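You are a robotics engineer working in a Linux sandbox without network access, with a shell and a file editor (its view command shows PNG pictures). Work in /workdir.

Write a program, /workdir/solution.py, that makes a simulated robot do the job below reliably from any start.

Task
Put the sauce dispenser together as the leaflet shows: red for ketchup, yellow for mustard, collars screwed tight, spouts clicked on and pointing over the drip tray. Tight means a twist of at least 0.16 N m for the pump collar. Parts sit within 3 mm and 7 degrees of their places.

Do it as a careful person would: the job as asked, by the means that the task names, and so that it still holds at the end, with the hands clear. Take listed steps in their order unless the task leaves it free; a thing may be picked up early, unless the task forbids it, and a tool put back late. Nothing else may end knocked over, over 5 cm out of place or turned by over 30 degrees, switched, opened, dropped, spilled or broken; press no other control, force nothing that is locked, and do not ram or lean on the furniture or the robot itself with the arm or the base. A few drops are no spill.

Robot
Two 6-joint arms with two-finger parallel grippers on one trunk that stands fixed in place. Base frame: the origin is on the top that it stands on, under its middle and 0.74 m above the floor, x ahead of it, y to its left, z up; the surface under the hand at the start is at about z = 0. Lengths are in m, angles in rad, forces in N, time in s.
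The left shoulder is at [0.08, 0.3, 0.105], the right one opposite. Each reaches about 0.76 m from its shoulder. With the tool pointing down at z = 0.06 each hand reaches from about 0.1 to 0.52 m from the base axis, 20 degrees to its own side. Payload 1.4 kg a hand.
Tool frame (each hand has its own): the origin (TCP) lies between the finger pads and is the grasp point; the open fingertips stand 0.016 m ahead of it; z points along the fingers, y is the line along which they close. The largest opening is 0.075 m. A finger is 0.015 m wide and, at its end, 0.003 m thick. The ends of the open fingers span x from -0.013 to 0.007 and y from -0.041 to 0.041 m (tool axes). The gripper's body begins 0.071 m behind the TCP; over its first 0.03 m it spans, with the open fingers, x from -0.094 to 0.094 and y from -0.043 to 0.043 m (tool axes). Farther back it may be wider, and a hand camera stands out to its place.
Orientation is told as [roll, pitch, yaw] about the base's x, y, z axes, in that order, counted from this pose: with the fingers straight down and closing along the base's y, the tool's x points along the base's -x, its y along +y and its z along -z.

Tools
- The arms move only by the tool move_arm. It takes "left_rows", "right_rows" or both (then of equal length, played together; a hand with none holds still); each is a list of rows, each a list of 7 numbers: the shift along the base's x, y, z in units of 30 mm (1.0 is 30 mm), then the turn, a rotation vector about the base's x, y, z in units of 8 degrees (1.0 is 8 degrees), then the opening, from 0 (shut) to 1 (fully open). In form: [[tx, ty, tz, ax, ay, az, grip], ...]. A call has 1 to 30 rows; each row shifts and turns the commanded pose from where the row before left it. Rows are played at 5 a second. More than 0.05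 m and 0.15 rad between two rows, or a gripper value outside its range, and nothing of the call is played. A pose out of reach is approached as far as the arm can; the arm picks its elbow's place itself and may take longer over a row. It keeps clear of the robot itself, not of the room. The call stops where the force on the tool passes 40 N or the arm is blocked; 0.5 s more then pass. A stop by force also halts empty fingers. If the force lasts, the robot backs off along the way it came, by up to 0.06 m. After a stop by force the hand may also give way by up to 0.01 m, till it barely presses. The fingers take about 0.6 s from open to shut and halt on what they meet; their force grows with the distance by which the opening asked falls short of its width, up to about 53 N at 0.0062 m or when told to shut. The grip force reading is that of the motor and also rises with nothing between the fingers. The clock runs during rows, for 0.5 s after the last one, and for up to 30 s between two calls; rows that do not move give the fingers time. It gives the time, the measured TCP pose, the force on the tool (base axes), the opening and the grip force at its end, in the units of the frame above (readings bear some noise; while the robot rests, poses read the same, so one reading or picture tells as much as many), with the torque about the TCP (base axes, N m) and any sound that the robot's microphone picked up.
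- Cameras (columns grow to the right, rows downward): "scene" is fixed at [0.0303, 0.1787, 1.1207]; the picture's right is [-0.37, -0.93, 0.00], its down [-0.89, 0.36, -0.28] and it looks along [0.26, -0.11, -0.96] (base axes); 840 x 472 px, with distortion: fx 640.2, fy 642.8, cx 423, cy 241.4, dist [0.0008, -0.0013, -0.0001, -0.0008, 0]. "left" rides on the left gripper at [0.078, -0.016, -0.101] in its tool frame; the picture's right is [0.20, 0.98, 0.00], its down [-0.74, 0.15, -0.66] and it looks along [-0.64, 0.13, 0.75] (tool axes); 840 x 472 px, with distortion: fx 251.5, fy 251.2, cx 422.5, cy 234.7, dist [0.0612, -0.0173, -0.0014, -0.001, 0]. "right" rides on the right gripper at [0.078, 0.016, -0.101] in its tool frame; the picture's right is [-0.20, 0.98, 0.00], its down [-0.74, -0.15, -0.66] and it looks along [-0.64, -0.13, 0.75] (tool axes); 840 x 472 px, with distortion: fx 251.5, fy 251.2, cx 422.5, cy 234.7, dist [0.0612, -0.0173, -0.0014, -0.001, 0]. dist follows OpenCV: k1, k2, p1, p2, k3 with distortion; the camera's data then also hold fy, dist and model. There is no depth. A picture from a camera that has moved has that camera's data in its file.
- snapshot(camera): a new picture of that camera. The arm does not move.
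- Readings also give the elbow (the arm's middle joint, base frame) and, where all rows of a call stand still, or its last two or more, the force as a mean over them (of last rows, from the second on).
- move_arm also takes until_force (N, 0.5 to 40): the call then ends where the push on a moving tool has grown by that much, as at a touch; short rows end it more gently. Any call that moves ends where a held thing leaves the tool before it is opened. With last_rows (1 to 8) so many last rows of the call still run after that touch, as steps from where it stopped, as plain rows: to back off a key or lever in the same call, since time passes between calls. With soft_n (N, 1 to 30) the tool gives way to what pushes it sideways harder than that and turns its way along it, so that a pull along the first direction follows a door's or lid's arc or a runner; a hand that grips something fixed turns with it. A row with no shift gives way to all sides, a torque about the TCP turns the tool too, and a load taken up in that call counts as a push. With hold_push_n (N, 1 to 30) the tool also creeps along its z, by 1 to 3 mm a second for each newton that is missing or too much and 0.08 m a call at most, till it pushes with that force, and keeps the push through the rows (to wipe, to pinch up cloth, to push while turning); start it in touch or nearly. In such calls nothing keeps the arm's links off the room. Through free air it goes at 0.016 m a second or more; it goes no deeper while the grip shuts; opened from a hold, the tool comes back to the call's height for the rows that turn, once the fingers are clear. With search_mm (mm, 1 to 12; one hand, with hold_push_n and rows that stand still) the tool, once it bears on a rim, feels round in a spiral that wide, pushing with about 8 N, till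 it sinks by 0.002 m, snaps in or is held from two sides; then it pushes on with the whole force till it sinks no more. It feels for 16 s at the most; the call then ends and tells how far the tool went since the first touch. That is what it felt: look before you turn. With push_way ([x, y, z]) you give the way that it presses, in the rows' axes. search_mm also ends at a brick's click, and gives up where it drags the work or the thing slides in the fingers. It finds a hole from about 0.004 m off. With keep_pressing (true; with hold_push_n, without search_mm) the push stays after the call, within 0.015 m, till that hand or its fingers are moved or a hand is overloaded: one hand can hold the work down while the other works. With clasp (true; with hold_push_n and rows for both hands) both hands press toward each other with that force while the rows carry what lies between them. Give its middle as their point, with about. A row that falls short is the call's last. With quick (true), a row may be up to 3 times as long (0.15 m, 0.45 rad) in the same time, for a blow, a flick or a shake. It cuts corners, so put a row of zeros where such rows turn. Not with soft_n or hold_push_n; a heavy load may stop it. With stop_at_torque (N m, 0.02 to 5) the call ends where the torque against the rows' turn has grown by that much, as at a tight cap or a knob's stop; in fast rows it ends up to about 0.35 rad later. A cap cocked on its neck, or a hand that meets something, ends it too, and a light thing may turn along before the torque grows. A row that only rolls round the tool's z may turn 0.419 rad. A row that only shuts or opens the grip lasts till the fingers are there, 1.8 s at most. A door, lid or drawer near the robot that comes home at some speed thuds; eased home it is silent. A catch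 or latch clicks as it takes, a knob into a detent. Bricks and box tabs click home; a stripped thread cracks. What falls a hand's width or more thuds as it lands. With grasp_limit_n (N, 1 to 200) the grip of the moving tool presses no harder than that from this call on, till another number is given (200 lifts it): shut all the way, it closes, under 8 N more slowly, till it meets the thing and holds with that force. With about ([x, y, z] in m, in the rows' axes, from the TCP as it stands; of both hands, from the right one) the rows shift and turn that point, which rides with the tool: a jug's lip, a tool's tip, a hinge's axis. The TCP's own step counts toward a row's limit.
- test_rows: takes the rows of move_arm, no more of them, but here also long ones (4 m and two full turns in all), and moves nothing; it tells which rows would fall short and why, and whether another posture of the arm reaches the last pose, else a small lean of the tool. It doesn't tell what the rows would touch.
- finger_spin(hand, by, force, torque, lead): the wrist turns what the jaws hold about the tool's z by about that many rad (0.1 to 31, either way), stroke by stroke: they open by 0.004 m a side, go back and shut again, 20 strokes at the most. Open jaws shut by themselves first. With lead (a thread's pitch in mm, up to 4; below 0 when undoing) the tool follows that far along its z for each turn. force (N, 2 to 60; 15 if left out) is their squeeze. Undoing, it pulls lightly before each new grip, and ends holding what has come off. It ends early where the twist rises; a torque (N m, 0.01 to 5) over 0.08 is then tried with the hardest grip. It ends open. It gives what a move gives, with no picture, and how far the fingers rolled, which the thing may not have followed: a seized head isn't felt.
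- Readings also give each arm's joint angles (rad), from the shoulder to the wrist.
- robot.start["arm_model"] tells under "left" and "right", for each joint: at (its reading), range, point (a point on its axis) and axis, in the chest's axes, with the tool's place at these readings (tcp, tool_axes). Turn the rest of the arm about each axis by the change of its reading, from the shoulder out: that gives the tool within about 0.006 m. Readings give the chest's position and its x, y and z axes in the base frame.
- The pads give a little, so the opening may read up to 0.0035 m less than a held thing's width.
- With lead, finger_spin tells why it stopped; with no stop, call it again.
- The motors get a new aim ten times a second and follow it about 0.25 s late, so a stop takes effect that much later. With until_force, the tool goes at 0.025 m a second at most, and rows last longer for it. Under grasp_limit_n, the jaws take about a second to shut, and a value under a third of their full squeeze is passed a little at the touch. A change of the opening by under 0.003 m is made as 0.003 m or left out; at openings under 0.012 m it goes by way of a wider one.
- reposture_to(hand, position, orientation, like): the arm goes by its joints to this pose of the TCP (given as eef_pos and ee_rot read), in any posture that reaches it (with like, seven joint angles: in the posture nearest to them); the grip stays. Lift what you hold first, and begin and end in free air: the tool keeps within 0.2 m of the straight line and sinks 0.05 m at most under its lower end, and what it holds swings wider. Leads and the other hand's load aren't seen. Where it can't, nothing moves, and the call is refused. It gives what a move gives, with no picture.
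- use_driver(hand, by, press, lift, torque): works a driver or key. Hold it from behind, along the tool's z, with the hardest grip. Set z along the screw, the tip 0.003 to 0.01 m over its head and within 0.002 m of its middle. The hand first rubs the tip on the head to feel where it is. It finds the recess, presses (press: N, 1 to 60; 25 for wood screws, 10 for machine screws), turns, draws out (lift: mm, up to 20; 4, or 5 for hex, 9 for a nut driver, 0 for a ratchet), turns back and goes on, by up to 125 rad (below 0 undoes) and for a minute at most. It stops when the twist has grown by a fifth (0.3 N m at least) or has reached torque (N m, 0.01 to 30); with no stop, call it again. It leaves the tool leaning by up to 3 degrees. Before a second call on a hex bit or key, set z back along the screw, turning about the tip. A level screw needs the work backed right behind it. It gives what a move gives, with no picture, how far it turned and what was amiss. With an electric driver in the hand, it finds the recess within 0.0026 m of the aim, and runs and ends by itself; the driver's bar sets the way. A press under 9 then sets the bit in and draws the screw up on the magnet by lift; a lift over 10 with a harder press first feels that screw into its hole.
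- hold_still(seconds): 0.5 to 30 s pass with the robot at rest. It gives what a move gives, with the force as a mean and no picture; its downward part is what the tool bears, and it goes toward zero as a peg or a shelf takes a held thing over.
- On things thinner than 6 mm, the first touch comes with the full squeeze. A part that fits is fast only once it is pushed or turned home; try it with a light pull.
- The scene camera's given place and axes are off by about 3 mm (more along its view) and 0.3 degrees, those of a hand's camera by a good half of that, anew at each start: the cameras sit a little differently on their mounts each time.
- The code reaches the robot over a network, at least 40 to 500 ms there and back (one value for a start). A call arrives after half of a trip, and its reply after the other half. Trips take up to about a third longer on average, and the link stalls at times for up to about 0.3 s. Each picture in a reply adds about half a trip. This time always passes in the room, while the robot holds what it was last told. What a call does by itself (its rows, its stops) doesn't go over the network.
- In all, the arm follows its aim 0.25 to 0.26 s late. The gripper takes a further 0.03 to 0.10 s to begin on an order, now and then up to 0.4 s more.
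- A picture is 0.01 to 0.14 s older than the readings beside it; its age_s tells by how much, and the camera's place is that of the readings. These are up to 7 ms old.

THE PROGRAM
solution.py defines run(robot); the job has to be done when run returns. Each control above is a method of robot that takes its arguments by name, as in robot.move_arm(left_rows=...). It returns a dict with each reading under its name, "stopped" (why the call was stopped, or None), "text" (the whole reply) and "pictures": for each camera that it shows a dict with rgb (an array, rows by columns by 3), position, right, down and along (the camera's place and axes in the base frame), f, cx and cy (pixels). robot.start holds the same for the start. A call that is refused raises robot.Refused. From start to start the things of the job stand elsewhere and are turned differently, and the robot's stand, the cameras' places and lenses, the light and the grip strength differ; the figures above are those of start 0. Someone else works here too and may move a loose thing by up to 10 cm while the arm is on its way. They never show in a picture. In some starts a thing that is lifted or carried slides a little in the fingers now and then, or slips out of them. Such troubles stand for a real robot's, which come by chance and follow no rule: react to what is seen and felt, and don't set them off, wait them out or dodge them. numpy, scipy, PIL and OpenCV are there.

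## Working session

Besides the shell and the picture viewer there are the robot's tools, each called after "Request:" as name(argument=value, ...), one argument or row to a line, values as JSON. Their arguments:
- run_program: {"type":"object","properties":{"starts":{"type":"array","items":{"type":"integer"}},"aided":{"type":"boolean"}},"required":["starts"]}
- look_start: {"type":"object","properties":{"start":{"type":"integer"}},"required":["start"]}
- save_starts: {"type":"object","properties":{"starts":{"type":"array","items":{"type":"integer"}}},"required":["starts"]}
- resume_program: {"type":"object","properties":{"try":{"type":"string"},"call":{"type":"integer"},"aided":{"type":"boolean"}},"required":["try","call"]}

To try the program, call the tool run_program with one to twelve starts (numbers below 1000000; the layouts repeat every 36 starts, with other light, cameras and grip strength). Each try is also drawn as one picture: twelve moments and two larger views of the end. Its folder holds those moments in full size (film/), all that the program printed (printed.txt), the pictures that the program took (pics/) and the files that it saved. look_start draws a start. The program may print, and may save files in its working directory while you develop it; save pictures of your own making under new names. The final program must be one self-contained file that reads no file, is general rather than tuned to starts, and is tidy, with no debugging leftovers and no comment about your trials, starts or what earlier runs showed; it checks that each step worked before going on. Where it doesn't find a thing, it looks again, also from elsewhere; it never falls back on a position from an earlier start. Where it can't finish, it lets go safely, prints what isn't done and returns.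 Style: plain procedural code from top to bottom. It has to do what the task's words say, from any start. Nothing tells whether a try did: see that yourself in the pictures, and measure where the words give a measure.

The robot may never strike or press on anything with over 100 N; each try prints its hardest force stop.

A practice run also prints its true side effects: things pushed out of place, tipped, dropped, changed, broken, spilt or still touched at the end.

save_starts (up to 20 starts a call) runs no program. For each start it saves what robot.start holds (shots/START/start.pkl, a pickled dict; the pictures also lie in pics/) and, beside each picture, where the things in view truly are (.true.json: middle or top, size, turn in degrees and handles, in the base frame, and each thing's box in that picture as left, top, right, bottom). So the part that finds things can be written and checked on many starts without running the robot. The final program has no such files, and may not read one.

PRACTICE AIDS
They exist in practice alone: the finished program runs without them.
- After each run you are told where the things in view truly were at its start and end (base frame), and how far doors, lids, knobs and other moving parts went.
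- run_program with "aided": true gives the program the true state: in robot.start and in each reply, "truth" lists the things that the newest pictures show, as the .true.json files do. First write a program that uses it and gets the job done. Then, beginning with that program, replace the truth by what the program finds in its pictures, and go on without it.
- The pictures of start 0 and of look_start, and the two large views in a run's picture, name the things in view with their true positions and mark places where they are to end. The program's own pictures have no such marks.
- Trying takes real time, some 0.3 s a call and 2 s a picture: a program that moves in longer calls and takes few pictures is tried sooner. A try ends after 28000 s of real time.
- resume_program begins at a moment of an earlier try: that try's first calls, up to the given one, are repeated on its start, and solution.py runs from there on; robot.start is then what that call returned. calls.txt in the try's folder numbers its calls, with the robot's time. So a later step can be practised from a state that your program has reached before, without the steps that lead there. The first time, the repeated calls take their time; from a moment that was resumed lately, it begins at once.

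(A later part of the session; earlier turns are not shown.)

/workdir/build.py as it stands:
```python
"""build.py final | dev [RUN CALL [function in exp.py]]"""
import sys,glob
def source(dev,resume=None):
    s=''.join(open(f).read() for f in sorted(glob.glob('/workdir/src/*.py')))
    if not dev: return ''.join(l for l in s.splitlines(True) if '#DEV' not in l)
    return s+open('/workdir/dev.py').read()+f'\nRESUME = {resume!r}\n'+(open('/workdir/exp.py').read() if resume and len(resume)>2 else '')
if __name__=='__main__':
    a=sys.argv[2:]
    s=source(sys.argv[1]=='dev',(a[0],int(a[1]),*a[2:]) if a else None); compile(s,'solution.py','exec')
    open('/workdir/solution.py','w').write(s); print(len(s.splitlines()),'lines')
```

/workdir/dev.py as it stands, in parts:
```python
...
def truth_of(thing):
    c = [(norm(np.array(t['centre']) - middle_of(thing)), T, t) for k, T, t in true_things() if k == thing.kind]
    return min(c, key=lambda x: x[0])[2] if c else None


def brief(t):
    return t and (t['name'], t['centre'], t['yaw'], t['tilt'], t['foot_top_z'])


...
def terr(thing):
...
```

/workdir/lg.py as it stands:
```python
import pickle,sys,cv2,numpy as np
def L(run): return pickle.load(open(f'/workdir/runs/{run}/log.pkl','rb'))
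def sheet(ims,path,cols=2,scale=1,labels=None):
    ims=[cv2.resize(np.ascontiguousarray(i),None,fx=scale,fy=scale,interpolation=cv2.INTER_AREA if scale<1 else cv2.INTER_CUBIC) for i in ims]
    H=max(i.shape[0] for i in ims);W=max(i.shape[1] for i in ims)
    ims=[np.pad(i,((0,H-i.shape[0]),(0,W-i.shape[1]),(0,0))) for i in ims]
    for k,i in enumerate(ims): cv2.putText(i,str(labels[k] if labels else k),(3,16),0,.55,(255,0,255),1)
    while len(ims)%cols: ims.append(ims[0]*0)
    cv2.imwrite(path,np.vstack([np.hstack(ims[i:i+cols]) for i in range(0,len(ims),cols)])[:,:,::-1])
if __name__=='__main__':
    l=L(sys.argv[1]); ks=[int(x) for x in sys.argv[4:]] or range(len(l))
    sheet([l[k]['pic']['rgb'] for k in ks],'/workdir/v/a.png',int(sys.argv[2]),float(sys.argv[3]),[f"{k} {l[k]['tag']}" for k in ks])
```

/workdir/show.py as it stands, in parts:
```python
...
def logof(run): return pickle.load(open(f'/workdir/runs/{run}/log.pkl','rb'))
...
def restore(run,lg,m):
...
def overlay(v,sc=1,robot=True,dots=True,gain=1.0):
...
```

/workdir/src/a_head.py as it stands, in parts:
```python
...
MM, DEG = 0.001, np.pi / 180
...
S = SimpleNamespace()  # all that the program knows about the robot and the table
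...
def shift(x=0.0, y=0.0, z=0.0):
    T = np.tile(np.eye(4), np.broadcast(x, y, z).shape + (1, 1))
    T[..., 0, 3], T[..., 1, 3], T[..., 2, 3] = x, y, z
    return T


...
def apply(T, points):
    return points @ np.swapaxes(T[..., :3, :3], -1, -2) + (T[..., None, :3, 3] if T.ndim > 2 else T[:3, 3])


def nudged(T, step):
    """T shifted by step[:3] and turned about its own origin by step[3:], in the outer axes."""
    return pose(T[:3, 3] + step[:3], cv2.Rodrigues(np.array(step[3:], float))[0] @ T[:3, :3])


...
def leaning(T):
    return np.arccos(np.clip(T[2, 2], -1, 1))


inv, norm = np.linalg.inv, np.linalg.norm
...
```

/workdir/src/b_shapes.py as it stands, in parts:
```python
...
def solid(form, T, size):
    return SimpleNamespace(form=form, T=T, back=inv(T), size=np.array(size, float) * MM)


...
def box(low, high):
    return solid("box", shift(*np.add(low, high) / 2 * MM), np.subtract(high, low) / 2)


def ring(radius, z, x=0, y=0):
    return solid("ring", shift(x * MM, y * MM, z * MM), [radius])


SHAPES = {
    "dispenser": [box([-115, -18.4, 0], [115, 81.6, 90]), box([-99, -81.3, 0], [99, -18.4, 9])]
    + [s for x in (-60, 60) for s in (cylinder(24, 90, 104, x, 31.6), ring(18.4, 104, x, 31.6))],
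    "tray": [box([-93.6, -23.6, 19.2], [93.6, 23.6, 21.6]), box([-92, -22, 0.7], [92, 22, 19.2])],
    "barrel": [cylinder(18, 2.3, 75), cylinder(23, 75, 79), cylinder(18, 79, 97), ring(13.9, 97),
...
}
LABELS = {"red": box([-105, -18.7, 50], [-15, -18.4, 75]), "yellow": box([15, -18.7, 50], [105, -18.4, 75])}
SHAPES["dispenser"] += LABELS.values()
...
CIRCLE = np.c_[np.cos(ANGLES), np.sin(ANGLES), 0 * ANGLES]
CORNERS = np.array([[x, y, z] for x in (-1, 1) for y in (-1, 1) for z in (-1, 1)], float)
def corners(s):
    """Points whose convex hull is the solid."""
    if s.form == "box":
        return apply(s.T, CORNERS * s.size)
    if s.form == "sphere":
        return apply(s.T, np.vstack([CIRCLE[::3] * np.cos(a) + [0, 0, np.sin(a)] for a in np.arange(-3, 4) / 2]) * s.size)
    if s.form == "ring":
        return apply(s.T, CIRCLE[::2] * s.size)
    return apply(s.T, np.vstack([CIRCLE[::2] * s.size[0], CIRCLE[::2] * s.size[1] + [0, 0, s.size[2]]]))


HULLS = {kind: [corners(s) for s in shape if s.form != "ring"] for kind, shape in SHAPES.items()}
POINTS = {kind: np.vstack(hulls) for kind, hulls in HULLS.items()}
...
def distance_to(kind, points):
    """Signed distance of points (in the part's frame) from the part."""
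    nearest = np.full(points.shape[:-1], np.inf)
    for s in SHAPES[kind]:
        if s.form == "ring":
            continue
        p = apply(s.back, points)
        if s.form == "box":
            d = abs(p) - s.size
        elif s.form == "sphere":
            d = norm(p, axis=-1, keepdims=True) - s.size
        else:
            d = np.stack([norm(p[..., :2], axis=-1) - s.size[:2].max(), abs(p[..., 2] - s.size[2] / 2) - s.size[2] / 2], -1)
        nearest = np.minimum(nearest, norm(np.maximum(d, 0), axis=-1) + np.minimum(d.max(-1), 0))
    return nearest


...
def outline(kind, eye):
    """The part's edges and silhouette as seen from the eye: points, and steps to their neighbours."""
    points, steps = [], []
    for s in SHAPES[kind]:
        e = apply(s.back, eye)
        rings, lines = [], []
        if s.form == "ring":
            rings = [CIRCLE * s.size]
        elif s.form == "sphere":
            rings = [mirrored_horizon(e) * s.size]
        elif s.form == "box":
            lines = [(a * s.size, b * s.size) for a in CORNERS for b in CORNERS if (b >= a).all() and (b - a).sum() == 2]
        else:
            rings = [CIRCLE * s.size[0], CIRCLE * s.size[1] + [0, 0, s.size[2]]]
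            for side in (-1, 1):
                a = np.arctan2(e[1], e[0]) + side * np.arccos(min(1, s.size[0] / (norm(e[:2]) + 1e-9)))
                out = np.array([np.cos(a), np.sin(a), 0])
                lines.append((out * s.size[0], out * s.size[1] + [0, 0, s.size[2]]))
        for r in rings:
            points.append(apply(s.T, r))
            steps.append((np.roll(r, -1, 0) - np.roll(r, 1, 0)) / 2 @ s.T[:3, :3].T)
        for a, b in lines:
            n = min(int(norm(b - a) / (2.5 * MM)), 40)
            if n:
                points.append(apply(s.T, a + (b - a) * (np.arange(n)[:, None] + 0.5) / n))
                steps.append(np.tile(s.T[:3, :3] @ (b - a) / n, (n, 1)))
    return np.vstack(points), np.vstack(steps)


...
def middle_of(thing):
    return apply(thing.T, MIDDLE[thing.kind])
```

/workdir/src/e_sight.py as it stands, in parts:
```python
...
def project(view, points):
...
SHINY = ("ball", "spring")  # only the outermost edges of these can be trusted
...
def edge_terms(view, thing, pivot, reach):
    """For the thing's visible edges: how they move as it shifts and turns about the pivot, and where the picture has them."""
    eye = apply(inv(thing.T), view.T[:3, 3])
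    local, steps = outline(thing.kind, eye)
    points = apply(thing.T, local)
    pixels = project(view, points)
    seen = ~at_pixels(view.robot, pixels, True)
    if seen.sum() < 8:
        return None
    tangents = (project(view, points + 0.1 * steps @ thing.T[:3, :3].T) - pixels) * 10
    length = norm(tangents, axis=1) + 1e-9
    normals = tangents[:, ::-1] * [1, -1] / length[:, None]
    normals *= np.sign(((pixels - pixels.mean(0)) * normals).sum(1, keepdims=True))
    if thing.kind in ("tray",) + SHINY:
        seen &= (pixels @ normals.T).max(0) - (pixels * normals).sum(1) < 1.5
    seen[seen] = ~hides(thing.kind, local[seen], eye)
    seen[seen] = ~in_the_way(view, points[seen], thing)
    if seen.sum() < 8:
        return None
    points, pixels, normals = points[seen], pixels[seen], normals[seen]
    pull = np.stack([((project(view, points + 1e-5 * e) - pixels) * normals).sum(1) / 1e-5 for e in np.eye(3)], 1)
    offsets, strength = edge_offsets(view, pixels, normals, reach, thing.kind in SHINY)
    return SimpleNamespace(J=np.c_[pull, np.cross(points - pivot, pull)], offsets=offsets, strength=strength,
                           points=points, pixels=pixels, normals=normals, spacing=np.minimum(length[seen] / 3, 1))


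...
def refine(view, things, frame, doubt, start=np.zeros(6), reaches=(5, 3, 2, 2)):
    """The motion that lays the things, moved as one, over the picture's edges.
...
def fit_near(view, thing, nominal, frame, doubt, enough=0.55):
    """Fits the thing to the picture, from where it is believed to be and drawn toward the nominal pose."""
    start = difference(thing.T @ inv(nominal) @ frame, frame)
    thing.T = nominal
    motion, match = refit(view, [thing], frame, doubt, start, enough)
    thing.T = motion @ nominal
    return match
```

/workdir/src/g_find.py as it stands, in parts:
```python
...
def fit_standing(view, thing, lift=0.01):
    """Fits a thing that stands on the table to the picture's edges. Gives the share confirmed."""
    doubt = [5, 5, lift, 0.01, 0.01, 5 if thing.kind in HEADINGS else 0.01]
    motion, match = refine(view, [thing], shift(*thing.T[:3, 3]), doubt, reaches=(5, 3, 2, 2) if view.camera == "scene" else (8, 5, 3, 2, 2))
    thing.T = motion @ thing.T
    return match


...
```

Request:
run_program(
  starts=[21],
  aided=true,
)

```text
start 21: the program ran to its end; ended at 1036 s after 1056 calls; force stops 0; side effects: none; picture: runs/016_start21/film.png
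truly, at the start (base frame, m): sauce dispenser middle [0.317, 0.068, 0.052], turned -91.0 degrees; drip tray middle [0.469, 0.403, 0.011], turned 102.0 degrees; pump barrel middle [0.15, 0.023, 0.049], turned -12.0 degrees; valve ball middle [0.448, -0.044, 0.01], turned 118.0 degrees; pump spring middle [0.192, 0.181, 0.02], turned 172.0 degrees; pump plunger middle [0.323, -0.182, 0.04], turned -66.0 degrees; pump barrel middle [0.408, -0.111, 0.049], turned -60.0 degrees; valve ball middle [0.515, -0.234, 0.01], turned -29.0 degrees; pump spring middle [0.439, 0.239, 0.02], turned 16.0 degrees; pump plunger middle [0.444, 0.13, 0.04], turned -131.0 degrees; pump collar middle [0.138, 0.42, 0.02], turned -161.0 degrees; pump spout middle [0.25, 0.293, 0.015], turned 177.0 degrees; pump collar middle [0.217, -0.119, 0.02], turned 94.0 degrees; pump spout middle [0.462, -0.323, 0.015], turned 95.0 degrees; ball rest middle [0.43, -0.21, 0.007], turned -90.0 degrees; leaflet middle [0.658, 0.093, 0.133], turned -92.0 degrees
truly, at the end (base frame, m): sauce dispenser middle [0.318, 0.068, 0.052], turned -91.0 degrees; drip tray middle [0.282, 0.36, 0.011], turned -135.0 degrees; pump barrel middle [0.15, 0.023, 0.049], turned -12.0 degrees; valve ball middle [0.448, -0.044, 0.01], turned 118.0 degrees; pump spring middle [0.192, 0.181, 0.02], turned 172.0 degrees; pump plunger middle [0.323, -0.182, 0.04], turned -66.0 degrees; pump barrel middle [0.408, -0.111, 0.049], turned -60.0 degrees; valve ball middle [0.515, -0.234, 0.01], turned -29.0 degrees; pump spring middle [0.439, 0.239, 0.02], turned 16.0 degrees; pump plunger middle [0.444, 0.13, 0.04], turned -131.0 degrees; pump collar middle [0.138, 0.42, 0.02], turned -161.0 degrees; pump spout middle [0.339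, 0.275, 0.015], turned 163.0 degrees; pump collar middle [0.217, -0.119, 0.02], turned 94.0 degrees; pump spout middle [0.462, -0.323, 0.015], turned 95.0 degrees
Setback: the tray won't go into its place
Setback: the tray can't be lined up
Setback: the tray can't be lined up
Setback: the tray won't go into its place
Setback: the tray won't go into its place
Setback: the tray won't go into its place
Not done: tray (front), barrel (red), barrel (yellow), ball (red), ball (yellow), spring (red), spring (yellow), plunger (red), plunger (yellow), collar (red), tighten (red), collar (yellow), tighten (yellow), spout (red), spout (yellow)
```

```bash
cd /workdir; head -60 runs/016_start21/dbg.txt | cut -c1-260; grep -c . runs/016_start21/dbg.txt; grep -n "lost\|found" runs/016_start21/dbg.txt | tail -n +17 | cut -c1-200 | head
```

```text
[10 16s]   found dispenser None [1.48 1.47 0.83] [0.316 0.069] err [-1.1  0.8  0.   0.4]
[10 16s]   found tray None [1.62 1.62 1.02 1.01] [0.466 0.403] err [-2.7  0.   0.1  0. ]
[10 16s]   found plunger red [1.44 0.79] [ 0.321 -0.182] err [-2.   0.2 -0. ]
[10 16s]   found plunger yellow [1.24] [0.442 0.13 ] err [-1.7  0.3 -0. ]
[10 16s]   found spout red [1.3  1.02 0.95 0.94] [0.246 0.259] err [-2.  -0.6  0.  -0.1]
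[10 16s]   found spout yellow [1.31 0.93 0.91 0.9 ] [ 0.424 -0.326] err [-4.2  0.1  0.  -0.5]
[10 16s]   found rest None [1.55] [ 0.428 -0.209] err None
[10 16s]   found collar None [1.47 1.15] [ 0.215 -0.119] err [-2.   0.3  0. ]
[10 16s]   found collar None [1.15] [0.136 0.422] err [-2.3  1.8 -0. ]
[10 16s]   found barrel None [1.47 1.3 ] [ 0.406 -0.111] err [-1.9  0.3 -0.5]
[10 16s]   found barrel None [1.3] [0.148 0.023] err [-1.7  0.2 -0.5]
[10 16s]   found spring None [1.25 1.07 0.92 0.87] [0.438 0.24 ] err [-1.  1.  0.]
[10 16s]   found spring None [1.07 0.92 0.87] [0.191 0.183] err [-1.  2.  0.]
[10 16s]   found ball None [1.33 1.26 1.01] [ 0.513 -0.234] err [-2.   0.  -0.5]
[10 16s]   found ball None [1.26 1.01] [ 0.447 -0.043] err [-1.   1.  -0.5]
[32 60s] calibration [0.78 0.79 0.79 0.85 0.9  0.82 0.81 0.84 0.82 0.82 0.79 0.8  0.82] {'left': (array([-0.15, -0.07, -0.5 , -1.96,  0.92,  0.07]), array([-12. ,  -0.3,   2.3,   0.6,   0.9,   0.1])), 'right': (array([-0.14, -0.29, -0.11,  3.55, -0.12,  1.69])
[32 60s] SURVEY [] missing []
[33 60s]   lost barrel None 0.2 1.0 [0.15  0.023]
[33 60s] PICK tray left 1.65 tilt 0 0 at [0.468 0.403] to [0.266 0.069 0.005]
[36 73s]   loose tray 0.59 0.91 [-3.511  1.179  0.   ] err [-4.2  1.2  0.1 -0.5]
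[39 76s]   loose tray 0.69 0.93 [0.251 0.273 0.   ] err [-3.9  1.5  0.1 -0.2]
[41 78s]   miss [-0.847 -0.474  0.127]
[44 81s]   lifted 2.2 held 0.93 [ 0.385 -1.256 -0.916  0.138  1.192  0.302] err [-4.6  2.   0.  -0.5]
[46 87s]   high bear 0.77 [-0.408 -0.418 -0.388 -0.028 -0.453 -0.059] held 0.88 [ 1.289 -0.83  -2.657  0.068 -0.547 -0.153] rel (array([-3.6,  1.7,  5.5]), 0) aim [0. 0. 0.]
[68 105s]   lined 4 16 0.9 bear 0.78 [-2.137 -1.47  -0.112 -0.155 -0.097 -0.247] held 0.95 [ 1.075  0.449 -0.554 -0.113 -0.681 -0.176] rel (array([-2.1,  1.8,  3.5]), 0)
[71 108s]   sunk False [38.3, 37.4] [0.04 0.03 2.25]
[73 110s]   high bear 0.78 [-1.936 -0.969 -0.14  -0.052 -0.053 -0.17 ] held 0.91 [ 1.547  0.488 -0.147 -0.072 -2.37  -0.057] rel (array([-1.5,  2.3,  3.8]), 1) aim [-1.226  2.049  2.146]
[91 124s]   lined 4 12 0.8 bear 0.75 [-1.799 -1.118 -0.272 -0.108 -0.139 -0.283] held 0.92 [ 1.452  0.421 -0.23  -0.073 -2.418 -0.085] rel (array([-1.4,  2.3,  3.5]), 0)
[96 130s]   sunk False [39.6, 36.8, 35.7, 35.1] [-2.063  3.773 -1.26 ]
[98 131s]   high bear 0.75 [-2.025 -0.716 -0.506 -0.049 -0.111 -0.388] held 0.94 [ 1.665 -0.735 -2.395  0.097 -2.501 -0.191] rel (array([-2.7,  2.2,  5.2]), 1) aim [-0.22   0.445  0.618]
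[117 147s]   lined 4 13 1.4 bear 0.71 [-1.925 -1.124 -0.082 -0.125 -0.183 -0.351] held 0.90 [ 1.413  0.425 -0.278 -0.087 -2.412 -0.095] rel (array([-1.5,  1.6,  3.2]), 1)
[120 150s]   sunk False [39.1, 39.0] [ 0.896 -0.192  3.749]
[122 151s]   high bear 0.78 [-2.039 -0.537 -0.383 -0.034  0.039 -0.219] held 0.92 [ 1.373  0.548  0.182 -0.078 -2.677 -0.221] rel (array([-1.7,  2.2,  2.9]), 1) aim [-0.631  1.693  2.126]
[137 164s]   lined 3 10 0.8 bear 0.76 [-2.493 -1.668 -0.457 -0.03  -0.295 -0.516] held 0.94 [ 1.409  0.43  -0.159 -0.085 -2.472 -0.121] rel (array([-2. ,  1.6,  3.3]), 1)
[143 170s]   sunk False [39.2, 36.5, 35.2, 35.2, 34.8] [-0.743  4.348 -1.551]
[145 172s]   high bear 0.76 [-2.253 -1.041 -0.194 -0.079  0.049 -0.22 ] held 0.92 [ 1.354  0.511 -0.054 -0.083 -3.008 -0.177] rel (array([-2.1,  1.4,  3. ]), 1) aim [-0.907  0.872  0.625]
[154 178s]   lined 2 5 1.1 bear 0.73 [-2.529 -0.959 -0.003 -0.06  -0.024 -0.316] held 0.93 [ 1.338  0.381 -0.262 -0.096 -3.47  -0.101] rel (array([-1.9,  1.2,  3.3]), 0)
[160 185s]   sunk False [38.2, 35.7, 34.5, 34.2, 33.8] [-0.499  2.283 -2.414]
[162 186s]   high bear 0.78 [-2.379 -0.358 -0.321  0.014  0.063 -0.254] held 0.91 [ 1.316  0.449 -0.187 -0.098 -3.877 -0.169] rel (array([-1.6,  1.4,  3.2]), 1) aim [-0.294 -1.345 -0.463]
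[172 194s]   lined 2 6 1.0 bear 0.62 [-2.519 -1.373 -0.786  0.321 -0.356 -0.321] held 0.91 [ 1.278  0.406 -0.303 -0.102 -3.832 -0.091] rel (array([-2. ,  1. ,  3.8]), 1)
[175 197s]   sunk False [39.4, 39.3] [ 0.765 -1.372  4.431]
[177 199s]   high bear 0.77 [-2.59  -1.037 -0.08   0.029 -0.013 -0.326] held 0.81 [ 0.448  0.433  0.136 -0.147 -2.865 -0.251] rel (array([-1.9,  1.5,  2.8]), 1) aim [-1.477 -0.043  0.182]
[189 209s]   lined 2 8 1.0 bear 0.66 [-1.828 -1.609 -0.685 -0.052 -0.352 -0.45 ] held 0.92 [ 1.457 -0.896 -2.308  0.126 -2.689 -0.264] rel (array([-3.9,  1.6,  4.8]), 1)
[193 213s]   sunk False [33.4, 33.3, 33.1] [-2.319  1.598 -0.735]
[195 214s]   high bear 0.75 [-2.247 -1.44  -0.411 -0.079 -0.106 -0.326] held 0.94 [ 1.5   -0.842 -2.428  0.113 -3.872 -0.175] rel (array([-2.9,  1.9,  5.9]), 1) aim [-1.228 -1.077 -0.125]
[234 248s]   lined 7 30 1.2 bear 0.73 [-2.658 -1.34  -0.12   0.08  -0.176 -0.348] held 0.72 [ 0.175 -0.918 -2.191  0.094 -2.83  -0.532] rel (array([-3.3, -1.5,  9.2]), 2)
[240 254s]   sunk False [39.2, 36.8, 35.8, 35.6, 35.2] [-2.189 -0.437  0.483]
[242 255s]   high bear 0.77 [-2.829 -0.859 -0.271  0.079  0.011 -0.391] held 0.91 [ 0.739 -0.886 -2.578  0.113 -6.011 -0.22 ] rel (array([-3.2,  1.2,  5.4]), 2) aim [ 2.089 -0.084  0.194]
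[249 261s]   lined 1 4 0.6 bear 0.75 [-2.353 -1.271 -0.336 -0.084 -0.056 -0.32 ] held 0.91 [ 0.381  0.339 -0.244 -0.084 -5.995 -0.3  ] rel (array([-1.8,  0.3,  2.7]), 1)
[252 264s]   sunk False [40.7, 39.5] [2.774 1.063 3.879]
[254 266s] SETBACK the tray won't go into its place
[262 279s]   set down [30.0, 28.4, 28.2, 27.9] [0.316 0.399 0.002]
[267 285s]   lost spout red 0.0 1.0 [0.248 0.259]
[267 285s]   found spout red [1.17 0.94 0.92 0.9 ] [0.328 0.242] err [-0.7 -0.8  0.  -0.5]
[267 285s] PICK tray left 1.26 tilt 0 0 at [0.316 0.399] to [0.266 0.069 0.005]
[270 288s]   loose tray 0.71 0.85 [0.361 0.92  0.   ] err [-5.   2.1  0.1 -0.2]
[272 290s]   loose tray 0.66 0.96 [-0.195  0.183  0.   ] err [-5.1  2.2  0.1 -0.2]
[274 292s]   miss [-0.404  0.232 -1.318]
[277 295s]   lifted 2.2 held 0.91 [-0.031 -0.662  0.198  0.155  0.877 -0.105] err [-5.6  1.9 -0.3 -0.1]
[279 301s]   high bear 0.73 [-0.533 -0.645 -0.602  0.006 -0.443 -0.136] held 0.89 [-0.055 -1.316 -1.99   0.171  1.079  0.065] rel (array([-3. ,  2.2,  3.9]), 0) aim [0. 0. 0.]
179
53:[267 285s]   lost spout red 0.0 1.0 [0.248 0.259]
54:[267 285s]   found spout red [1.17 0.94 0.92 0.9 ] [0.328 0.242] err [-0.7 -0.8  0.  -0.5]
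67:[374 393s]   found barrel None [1.24] [0.15  0.023] err [ 0.  -0.2 -0.5]
```

```bash
cd /workdir && cat > t.py <<'E'
from show import *
run='016_start21'; lg=logof(run)
ms=[m for m in lg['views'] if m['n'] in (39,44,68,154)]
ims=[]
for m in ms:
    v=restore(run,lg,m); ims.append(overlay(v,1.0,False,True,1.6))
print([t for t in m['truth'] if 'tray' in t['name']])
sheet(ims,'v/a.png',2,1,[f"{m['n']} {m['tag']}" for m in ms])
E
python3 t.py; grep -n '"tray"' old/*.py exp_old.py 2>/dev/null | head -3 | cut -c1-200; grep -n '"tray": \[' runs/012_start21/*.py | cut -c1-200; ls runs/016_start21
```

```text
[{'name': 'drip tray', 'centre': [0.268, 0.067, 0.023], 'size': [0.188, 0.048, 0.022], 'yaw': 89.0, 'tilt': 0, 'foot_top_z': [0.012, 0.035]}]
100:    "tray": [box([-94, -24, 1], [94, 24, 22])],
calls.txt
dbg.txt
film
film.png
log.pkl
pics
printed.txt
solution.py
```

View /workdir/v/a.png

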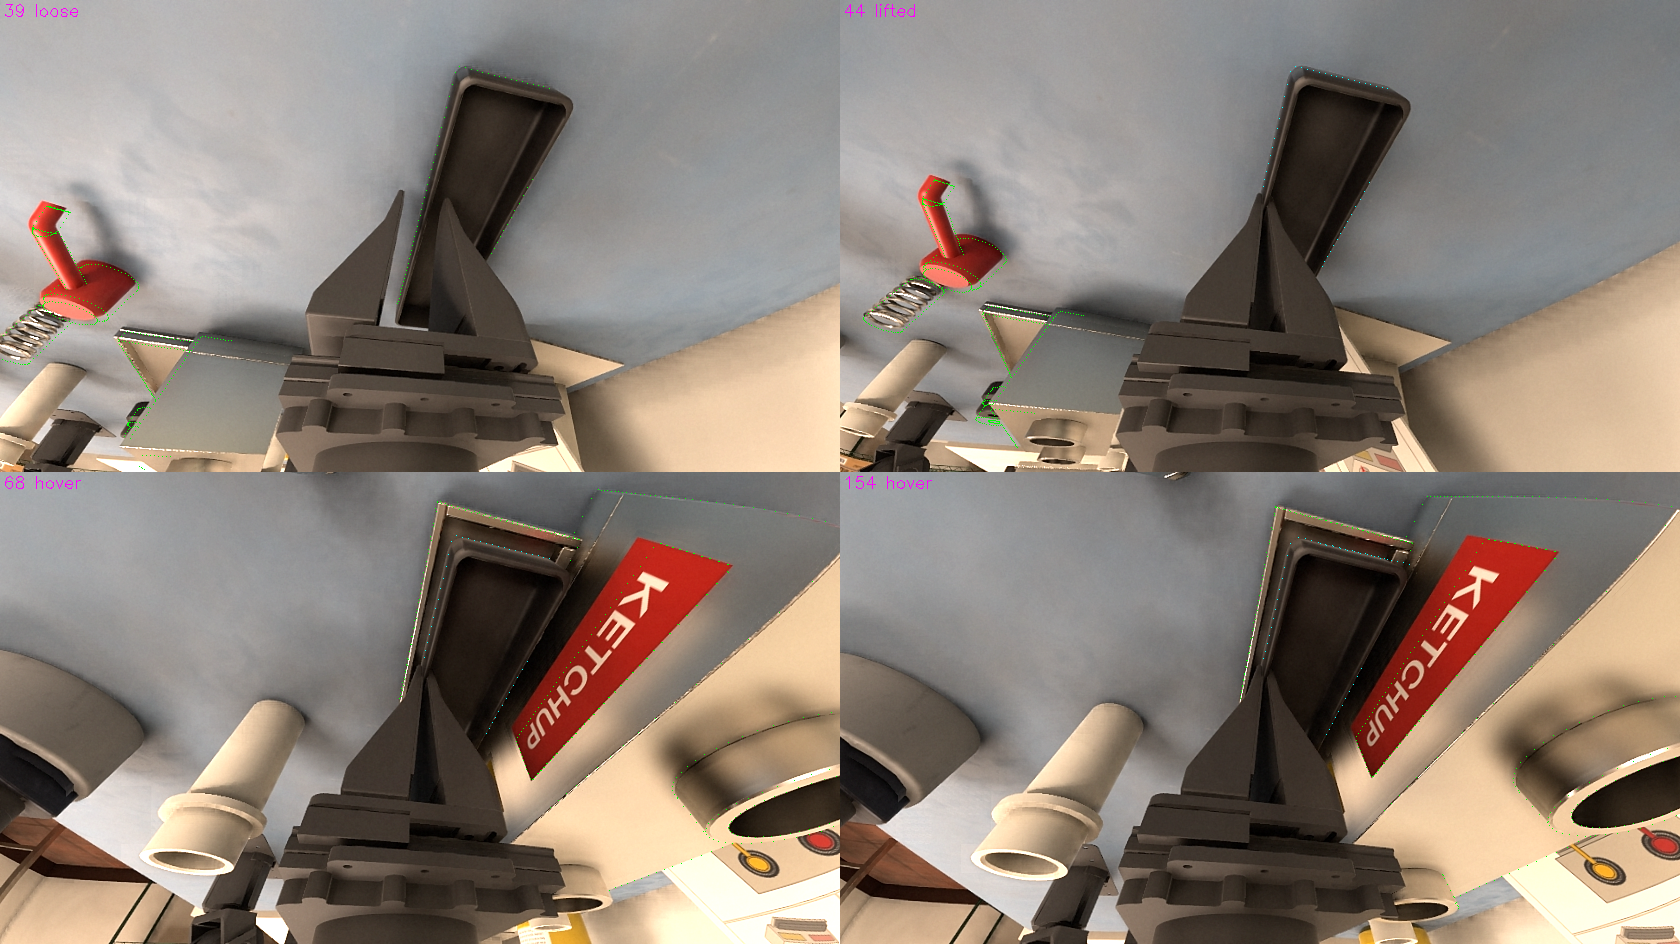

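```bash
cd /workdir && cat > t.py <<'E'
from show import *
run='016_start21'; lg=logof(run)
ims=[]
for n,(x0,y0) in ((39,(385,55)),(96,(400,20))):
    m=[m for m in lg['views'] if m['n']<=n+2][-1]; v=restore(run,lg,m)
    v.rgb=(255*(v.rgb/255.)**.5).astype(np.uint8)
    im=overlay(v,4,False,True,1.2); ims.append(im[y0*4:(y0+280)*4,x0*4:(x0+200)*4]); print(m['n'],m['tag'],brief(truth_of([t for t in S.things if t.kind=='tray'][0])))
sheet(ims,'v/a.png',2,1)
E
python3 t.py
```

```text
39 loose ('drip tray', [0.469, 0.403, 0.011], 102.0, 0, [0.0, 0.022])
98 high ('drip tray', [0.265, 0.07, 0.032], 89.0, 1, [0.019, 0.045])
```

View /workdir/v/a.png

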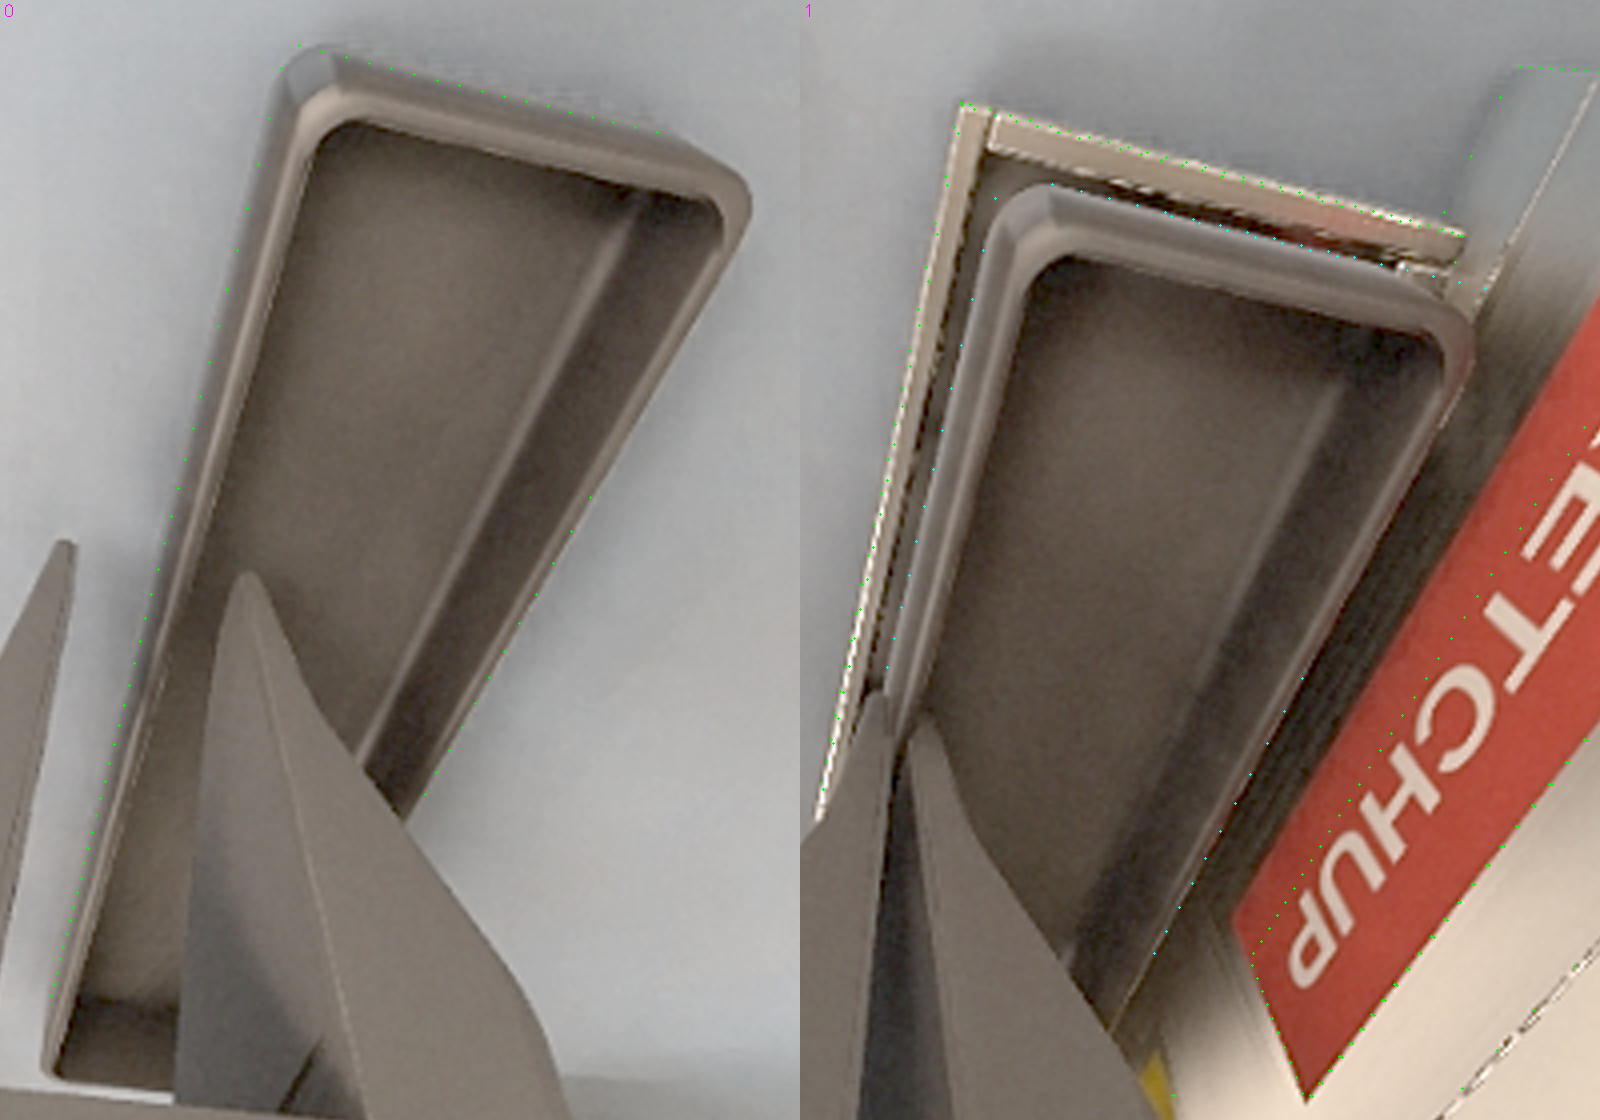

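```bash
cd /workdir && python3 - <<'E'
p='/workdir/src/b_shapes.py'; s=open(p).read()
s=s.replace('''def ring(radius, z, x=0, y=0):
    return solid("ring", shift(x * MM, y * MM, z * MM), [radius])
''','''def ring(radius, z, x=0, y=0):
    return solid("ring", shift(x * MM, y * MM, z * MM), [radius])
''')
s=s.replace('''    "tray": [box([-93.6, -23.6, 19.2], [93.6, 23.6, 21.6]), box([-92, -22, 0.7], [92, 22, 19.2])],''','''    "tray": [box([-94, -19, 2], [94, 19, 22]), box([-89, -24, 2], [89, 24, 22])],''')
s=s.replace('''LABELS = {''','''TRAY_RIM = [(np.array([x, y, 22]) * MM, np.array([x * s, -y * s, 22]) * MM)  # its inner edges
            for x, y, s in ((-91, 17, 1), (91, 17, 1), (87, -21, -1), (87, 21, -1))]
LABELS = {''')
open(p,'w').write(s)
E
cat > t.py <<'E'
from show import *
import itertools
run='016_start21'; lg=logof(run)
ms=[m for m in lg['views'] if m['tag'] in('loose','lifted','high','hover')]; ms=[m for m in ms if m['tag']!='high' and m['tag']!='hover']+[m for m in ms if m['tag']=='high'][::4]
sv=[m for m in lg['views'] if m['tag']=='survey' and m['camera']!='scene']
from scipy.optimize import least_squares
# gather strong edge offsets for each model line separately, true pose from truth in dispenser-registered views
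def lines(W,L,z): return [(np.array([-L+7,s*W,z]),np.array([L-7,s*W,z])) for s in(-1,1)]+[(np.array([s*L,-W+7,z]),np.array([s*L,W-7,z])) for s in(-1,1)]
ims=[]
for m in [ms[1],ms[2],ms[-3],sv[1]]:
    v=restore(run,lg,m); t=[t for t in S.things if t.kind=='tray'][0]
    # rectify the top plane
    g=np.stack(np.meshgrid(np.arange(-105,105,.15),np.arange(-33,33,.15),[22.]),-1)[:,:,0]*MM
    px=project(v,apply(t.T,g)).astype(np.float32)
    im=cv2.remap((255*(v.rgb/255.)**.5).astype(np.uint8),px,None,cv2.INTER_CUBIC)
    for W,L,c in((24,94,(0,255,0)),(21,91,(255,0,0))):
        for x in np.arange(-L,L+.1,6.5):
            for y in(-W,W): cv2.circle(im,(int((x+105)/.15),int((y+33)/.15)),1,c,-1)
        for y in np.arange(-W,W+.1,6):
            for x in(-L,L): cv2.circle(im,(int((x+105)/.15),int((y+33)/.15)),1,c,-1)
    ims.append(im); print(m['n'],m['tag'],terr(t))
sheet(ims,'v/a.png',1,.85)
E
python3 t.py
```

```text
39 loose [-3.9  1.5  1.  -0.2]
44 lifted [-4.6  2.   0.9 -0.5]
833 high [-3.4  1.4  5.5  0.5]
14 survey [-0.7  0.   1.  -0.2]
```

View /workdir/v/a.png

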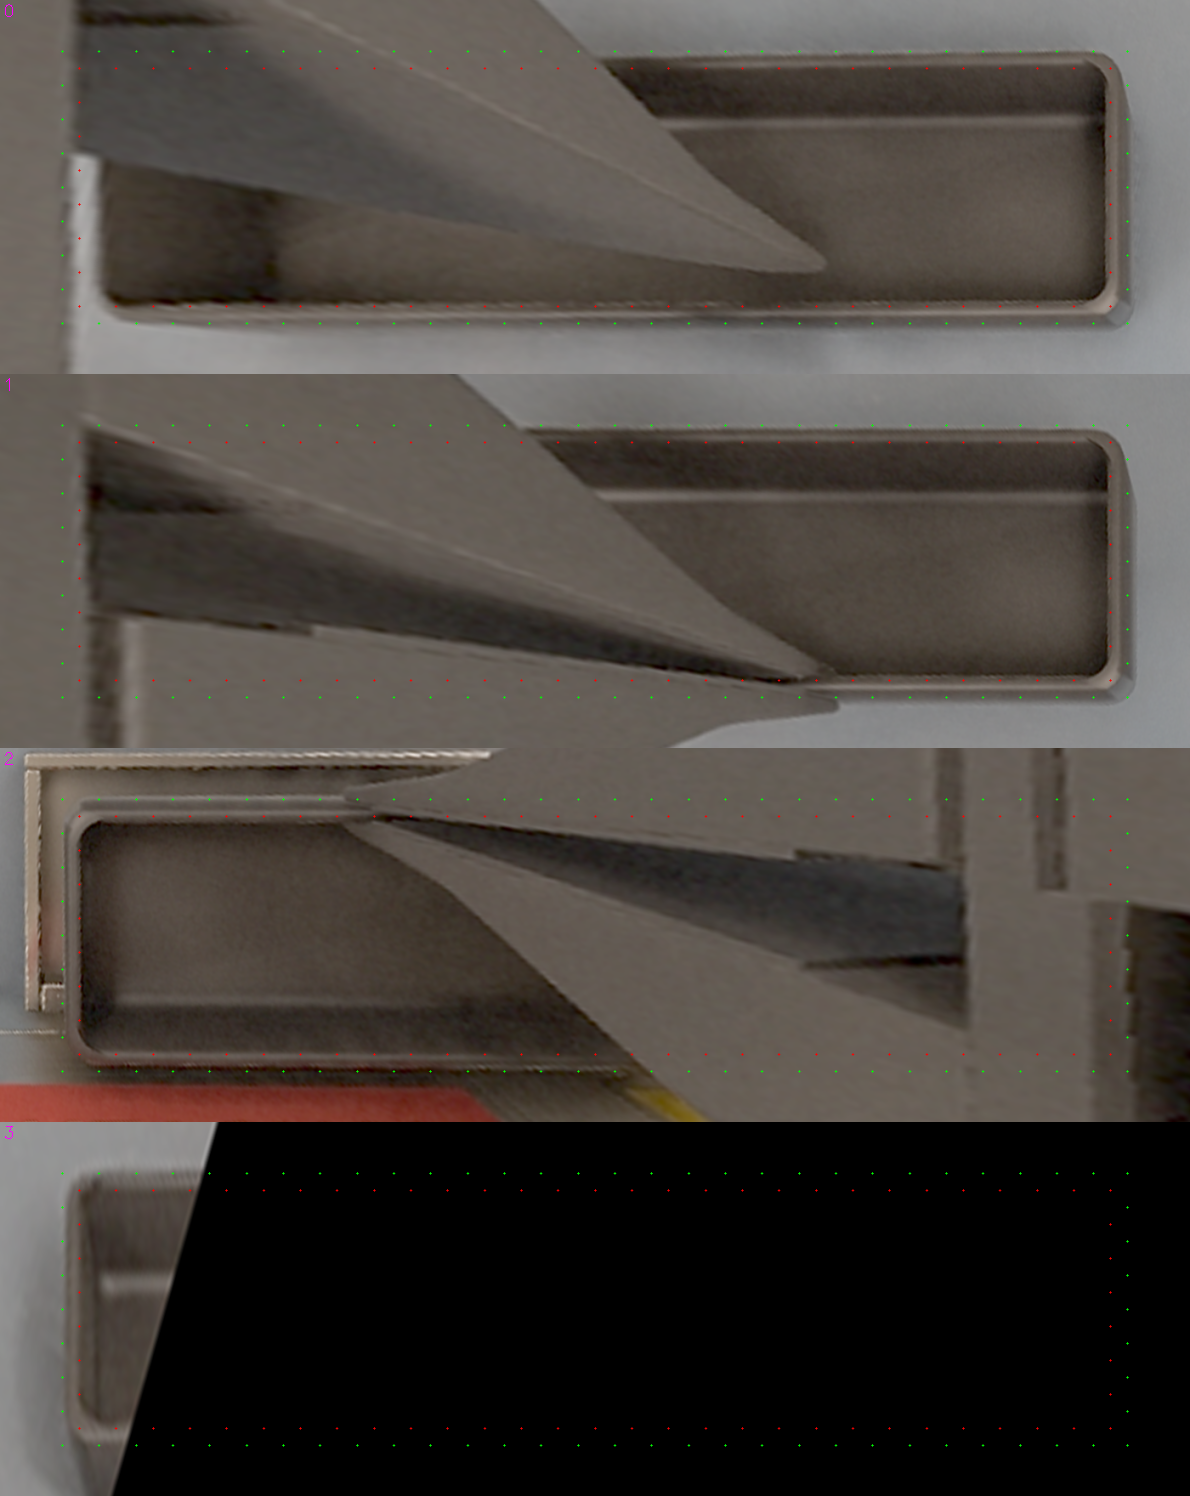

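```bash
cd /workdir && python3 - <<'E'
p='/workdir/src/b_shapes.py'; s=open(p).read()
a=s.index('TRAY_RIM'); b=s.index('LABELS = {'); s=s[:a]+s[b:]
s=s.replace('''    "tray": [box([-94, -19, 2], [94, 19, 22]), box([-89, -24, 2], [89, 24, 22])],''','''    "tray": [box([-94, -19, 0], [94, 19, 22]), box([-89, -24, 0], [89, 24, 22]), rim(92, 22, 22)],''')
s=s.replace('''SHAPES = {''','''def rim(x, y, z):
    return solid("rim", shift(z=z * MM), [x, y, 0])


SHAPES = {''')
s=s.replace('''    if s.form == "ring":
        return apply(s.T, CIRCLE[::2] * s.size)
''','')
s=s.replace('''HULLS = {kind: [corners(s) for s in shape if s.form != "ring"] for kind, shape in SHAPES.items()}''','''SOLIDS = {kind: [s for s in shape if s.form not in ("ring", "rim")] for kind, shape in SHAPES.items()}  # the others are mere edges
HULLS = {kind: [corners(s) for s in solids] for kind, solids in SOLIDS.items()}''')
s=s.replace('''    for s in SHAPES[kind]:
        if s.form == "ring":
            continue
''','''    for s in SOLIDS[kind]:
''')
s=s.replace('''        elif s.form == "box":
            lines = [(a * s.size, b * s.size) for a in CORNERS for b in CORNERS if (b >= a).all() and (b - a).sum() == 2]''','''        elif s.form in ("box", "rim"):
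            ends = CORNERS if s.form == "box" else CORNERS[::2]
            lines = [(a * s.size, b * s.size) for a in ends for b in ends if (b >= a).all() and (b - a).sum() == 2]''')
open(p,'w').write(s)
p='/workdir/src/e_sight.py'; s=open(p).read()
s=s.replace('''    if thing.kind in ("tray",) + SHINY:
        seen &= (pixels @ normals.T).max(0) - (pixels * normals).sum(1) < 1.5
''','''    if thing.kind in ("tray",) + SHINY:
        outer = (pixels @ normals.T).max(0) - (pixels * normals).sum(1) < 1.5
        if thing.kind == "tray":  # its other sharp edges: the inside of the rim where it faces away
            outer |= (abs(local[:, :2]) == SHAPES["tray"][-1].size[:2]).any(1) & (np.cross(steps, local - eye)[:, 2] * np.cross(steps, local)[:, 2] < 0)
        seen &= outer
''')
open(p,'w').write(s)
E
cat > t.py <<'E'
from show import *
run='016_start21'; lg=logof(run)
ms=[m for m in lg['views'] if m['tag'] in('loose','lifted')][:9]+[m for m in lg['views'] if m['tag'] in ('high','hover')][::7]
for z0 in (0,1,2):
  SHAPES['tray'][:2]=SOLIDS['tray'][:]=[box([-94, -19, z0], [94, 19, 22]), box([-89, -24, z0], [89, 24, 22])]
  print('z0',z0)
  for m in ms:
    v=restore(run,lg,m); t=[t for t in S.things if t.kind=='tray'][0]
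    tool=v.T@inv(nudged(S.mount['left'],S.calibration['left'][9:]))
    if m['tag']=='loose': ma=fit_standing(v,t,3)
    else: ma=fit_near(v,t,t.T,tool,[3,1.5,3,.5,2,.5])
    wall=min(abs(apply(inv(tool)@t.T,np.array([[0,-.023,.019],[0,.023,.019]]))[:,1]))
    print(m['tag'][:2],round(ma,2),(terr(t)-(terr(S.dispenser) if m['tag'] in('high','hover') else 0))[:3].round(1),'' if m['tag']=='loose' else round(wall/MM,1),end=' | ')
  print()
E
python3 t.py
```

```text
z0 0
lo 0.58 [-3.   1.4 -0.5]  | lo 0.53 [-2.2  1.5 -3.4]  | li 0.69 [-2.4  1.  -1.9] 0.3 | lo 0.68 [-4.2  3.8 -4.2]  | lo 0.63 [-3.9  5.1 -6.1]  | li 0.76 [-3.4  4.2 -3.5] 1.5 | lo 0.69 [-4.  -0.3  0.3]  | lo 0.65 [-4.7  1.1 -2. ]  | li 0.62 [-3.7  1.   0.5] 1.0 | hi 0.66 [-4.8  0.1  8. ] 3.5 | ho 0.9 [-0.7  3.  -0.7] 0.1 | hi 0.72 [-3.   1.4  4.9] 2.3 | ho 0.83 [-2.6  3.9  4.6] 2.1 | hi 0.72 [-1.1  2.1  1. ] 0.0 | ho 0.93 [ 0.3 -1.  -0.3] 0.0 | hi 0.86 [-0.1  2.5  0.6] 0.3 | ho 0.64 [-4.5  4.7  4.3] 4.2 | hi 0.91 [-0.8 -0.3 -0.2] 0.0 | ho 0.75 [-0.1  0.3  0.5] 0.3 | hi 0.85 [-0.7 -0.4  0.9] 0.1 | ho 0.84 [ 0.1 -0.7  0. ] 0.2 | 
z0 1
lo 0.68 [-2.1 -0.3 -1.7]  | lo 0.53 [-2.1  1.5 -3.5]  | li 0.75 [-1.6  1.1 -4.1] 1.0 | lo 0.7 [-4.2  3.8 -4.3]  | lo 0.62 [-4.4  3.9 -2.6]  | li 0.76 [-3.2  4.8 -5.6] 2.0 | lo 0.67 [-4.  -0.3  0.3]  | lo 0.65 [-4.4  3.1 -4. ]  | li 0.71 [-3.5  0.6  1. ] 1.4 | hi 0.77 [-5.1  0.3  8.8] 3.8 | ho 0.91 [-0.9  3.2  0.1] 0.1 | hi 0.78 [-0.8  1.1  1.1] 0.3 | ho 0.82 [-0.6  3.7  0.7] 0.3 | hi 0.79 [-1.2  2.8  1. ] 0.2 | ho 0.92 [ 0.3 -0.9 -0.4] 0.1 | hi 0.84 [0.  2.8 0.9] 0.2 | ho 0.65 [-7.1  4.9  7.3] 6.7 | hi 0.91 [-0.8 -0.3 -0.4] 0.1 | ho 0.87 [-0.1 -0.8  1.1] 0.2 | hi 0.95 [-0.7 -0.6  0.4] 0.1 | ho 0.94 [ 0.1 -0.9 -0.5] 0.3 | 
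z0 2
lo 0.74 [-1.6 -0.1 -1.7]  | lo 0.54 [-2.1  1.5 -3.5]  | li 0.82 [-1.8  1.1 -4.1] 0.8 | lo 0.72 [-4.2  3.9 -4.3]  | lo 0.62 [-4.4  3.8 -2.5]  | li 0.83 [-3.2  4.7 -5.9] 1.9 | lo 0.69 [-4.  -0.3  0.3]  | lo 0.75 [-4.7  3.6 -5.4]  | li 0.58 [-3.5  0.4  1.2] 1.6 | hi 0.76 [-5.3  0.4  9. ] 4.1 | ho 0.93 [-1.   3.3  0.2] 0.2 | hi 0.92 [-0.7  0.5  1.9] 0.2 | ho 0.83 [-0.6  3.8  0.6] 0.3 | hi 0.78 [-1.3  2.8  1.2] 0.3 | ho 0.92 [ 0.2 -0.9 -0.2] 0.2 | hi 0.83 [-0.2  3.2  0.9] 0.5 | ho 0.69 [-7.5  5.   8.2] 6.9 | hi 0.91 [-0.9 -0.3 -0.3] 0.2 | ho 0.88 [-0.3 -0.7  1.6] 0.1 | hi 0.93 [-0.8 -0.5  0.5] 0.2 | ho 0.94 [ 0.1 -0.8 -0.4] 0.3 | 
```

```bash
cd /workdir && cat > t.py <<'E'
from show import *
run='016_start21'; lg=logof(run)
ms=[m for m in lg['views'] if m['tag'] in('loose','lifted')][:9]
SHAPES['tray'][:2]=SOLIDS['tray'][:]=[box([-94, -19, 1.5], [94, 19, 22]), box([-89, -24, 1.5], [89, 24, 22])]
ims=[]
for m in ms:
    v=restore(run,lg,m); t=[t for t in S.things if t.kind=='tray'][0]; T0=t.T; r=apply(v.T,np.array([0,0,1.]))-v.T[:3,3]; out=[]
    for d in (-3,0,3,6,9):
        t.T=shift(*r*d*MM)@T0; mo,ma=refine(v,[t],shift(*middle_of(t)),[4,4,4,1,1,3],reaches=(4,3,2,2)); t.T=mo@t.T; out.append((round(ma,2),t.T))
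    ma,t.T=max(out,key=lambda o:o[0]); print(m['n'],m['tag'],[o[0] for o in out],terr(t),round(leaning(t.T)/DEG,1),(S.slack['left'][:3,3]/MM).round(1))
    v.rgb=(255*(v.rgb/255.)**.5).astype(np.uint8)
    if m['n'] in(39,272,36): u=project(v,apply(t.T,POINTS['tray'])); x0,y0=u.min(0).astype(int)-5; ims.append(overlay(v,3,True,True,1.2)[y0*3:(y0+280)*3,x0*3:(x0+190)*3])
sheet(ims,'v/a.png',3,1)
E
python3 t.py
```

```text
36 loose [np.float64(0.73), np.float64(0.79), np.float64(0.74), np.float64(0.81), np.float64(0.77)] [-0.9 -2.1 -5.8 -0.7] 2.8 [0.  0.  2.4]
39 loose [np.float64(0.77), np.float64(0.79), np.float64(0.82), np.float64(0.78), np.float64(0.73)] [-1.5 -0.5 -4.1 -0.1] 3.1 [ 0.   0.  -0.4]
44 lifted [np.float64(0.55), np.float64(0.81), np.float64(0.88), np.float64(0.73), np.float64(0.72)] [-2.   0.1 -4.8 -0.3] 2.3 [ 0.   0.  -0.4]
270 loose [np.float64(0.83), np.float64(0.83), np.float64(0.88), np.float64(0.89), np.float64(0.89)] [-2.1  3.7 -4.2 -0.2] 6.1 [ 0.   0.  -2.9]
272 loose [np.float64(0.66), np.float64(0.76), np.float64(0.87), np.float64(0.82), np.float64(0.79)] [-2.8  4.3 -3.7 -0.3] 3.0 [ 0.   0.  -1.3]
277 lifted [np.float64(0.63), np.float64(0.7), np.float64(0.88), np.float64(0.76), np.float64(0.73)] [-3.2  4.3 -5.1 -0.1] 2.3 [ 0.   0.  -1.3]
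377 loose [np.float64(0.85), np.float64(0.87), np.float64(0.89), np.float64(0.84), np.float64(0.84)] [-3.7  2.3 -2.3  0.1] 5.6 [ 0.  0. -1.]
379 loose [np.float64(0.66), np.float64(0.8), np.float64(0.86), np.float64(0.74), np.float64(0.79)] [-3.4  1.7 -1.4  0. ] 2.7 [ 0.  0. -1.]
388 lifted [np.float64(0.5), np.float64(0.7), np.float64(0.89), np.float64(0.76), np.float64(0.64)] [-4.8  2.9 -4.3 -0.1] 3.6 [ 0.  0. -1.]
```

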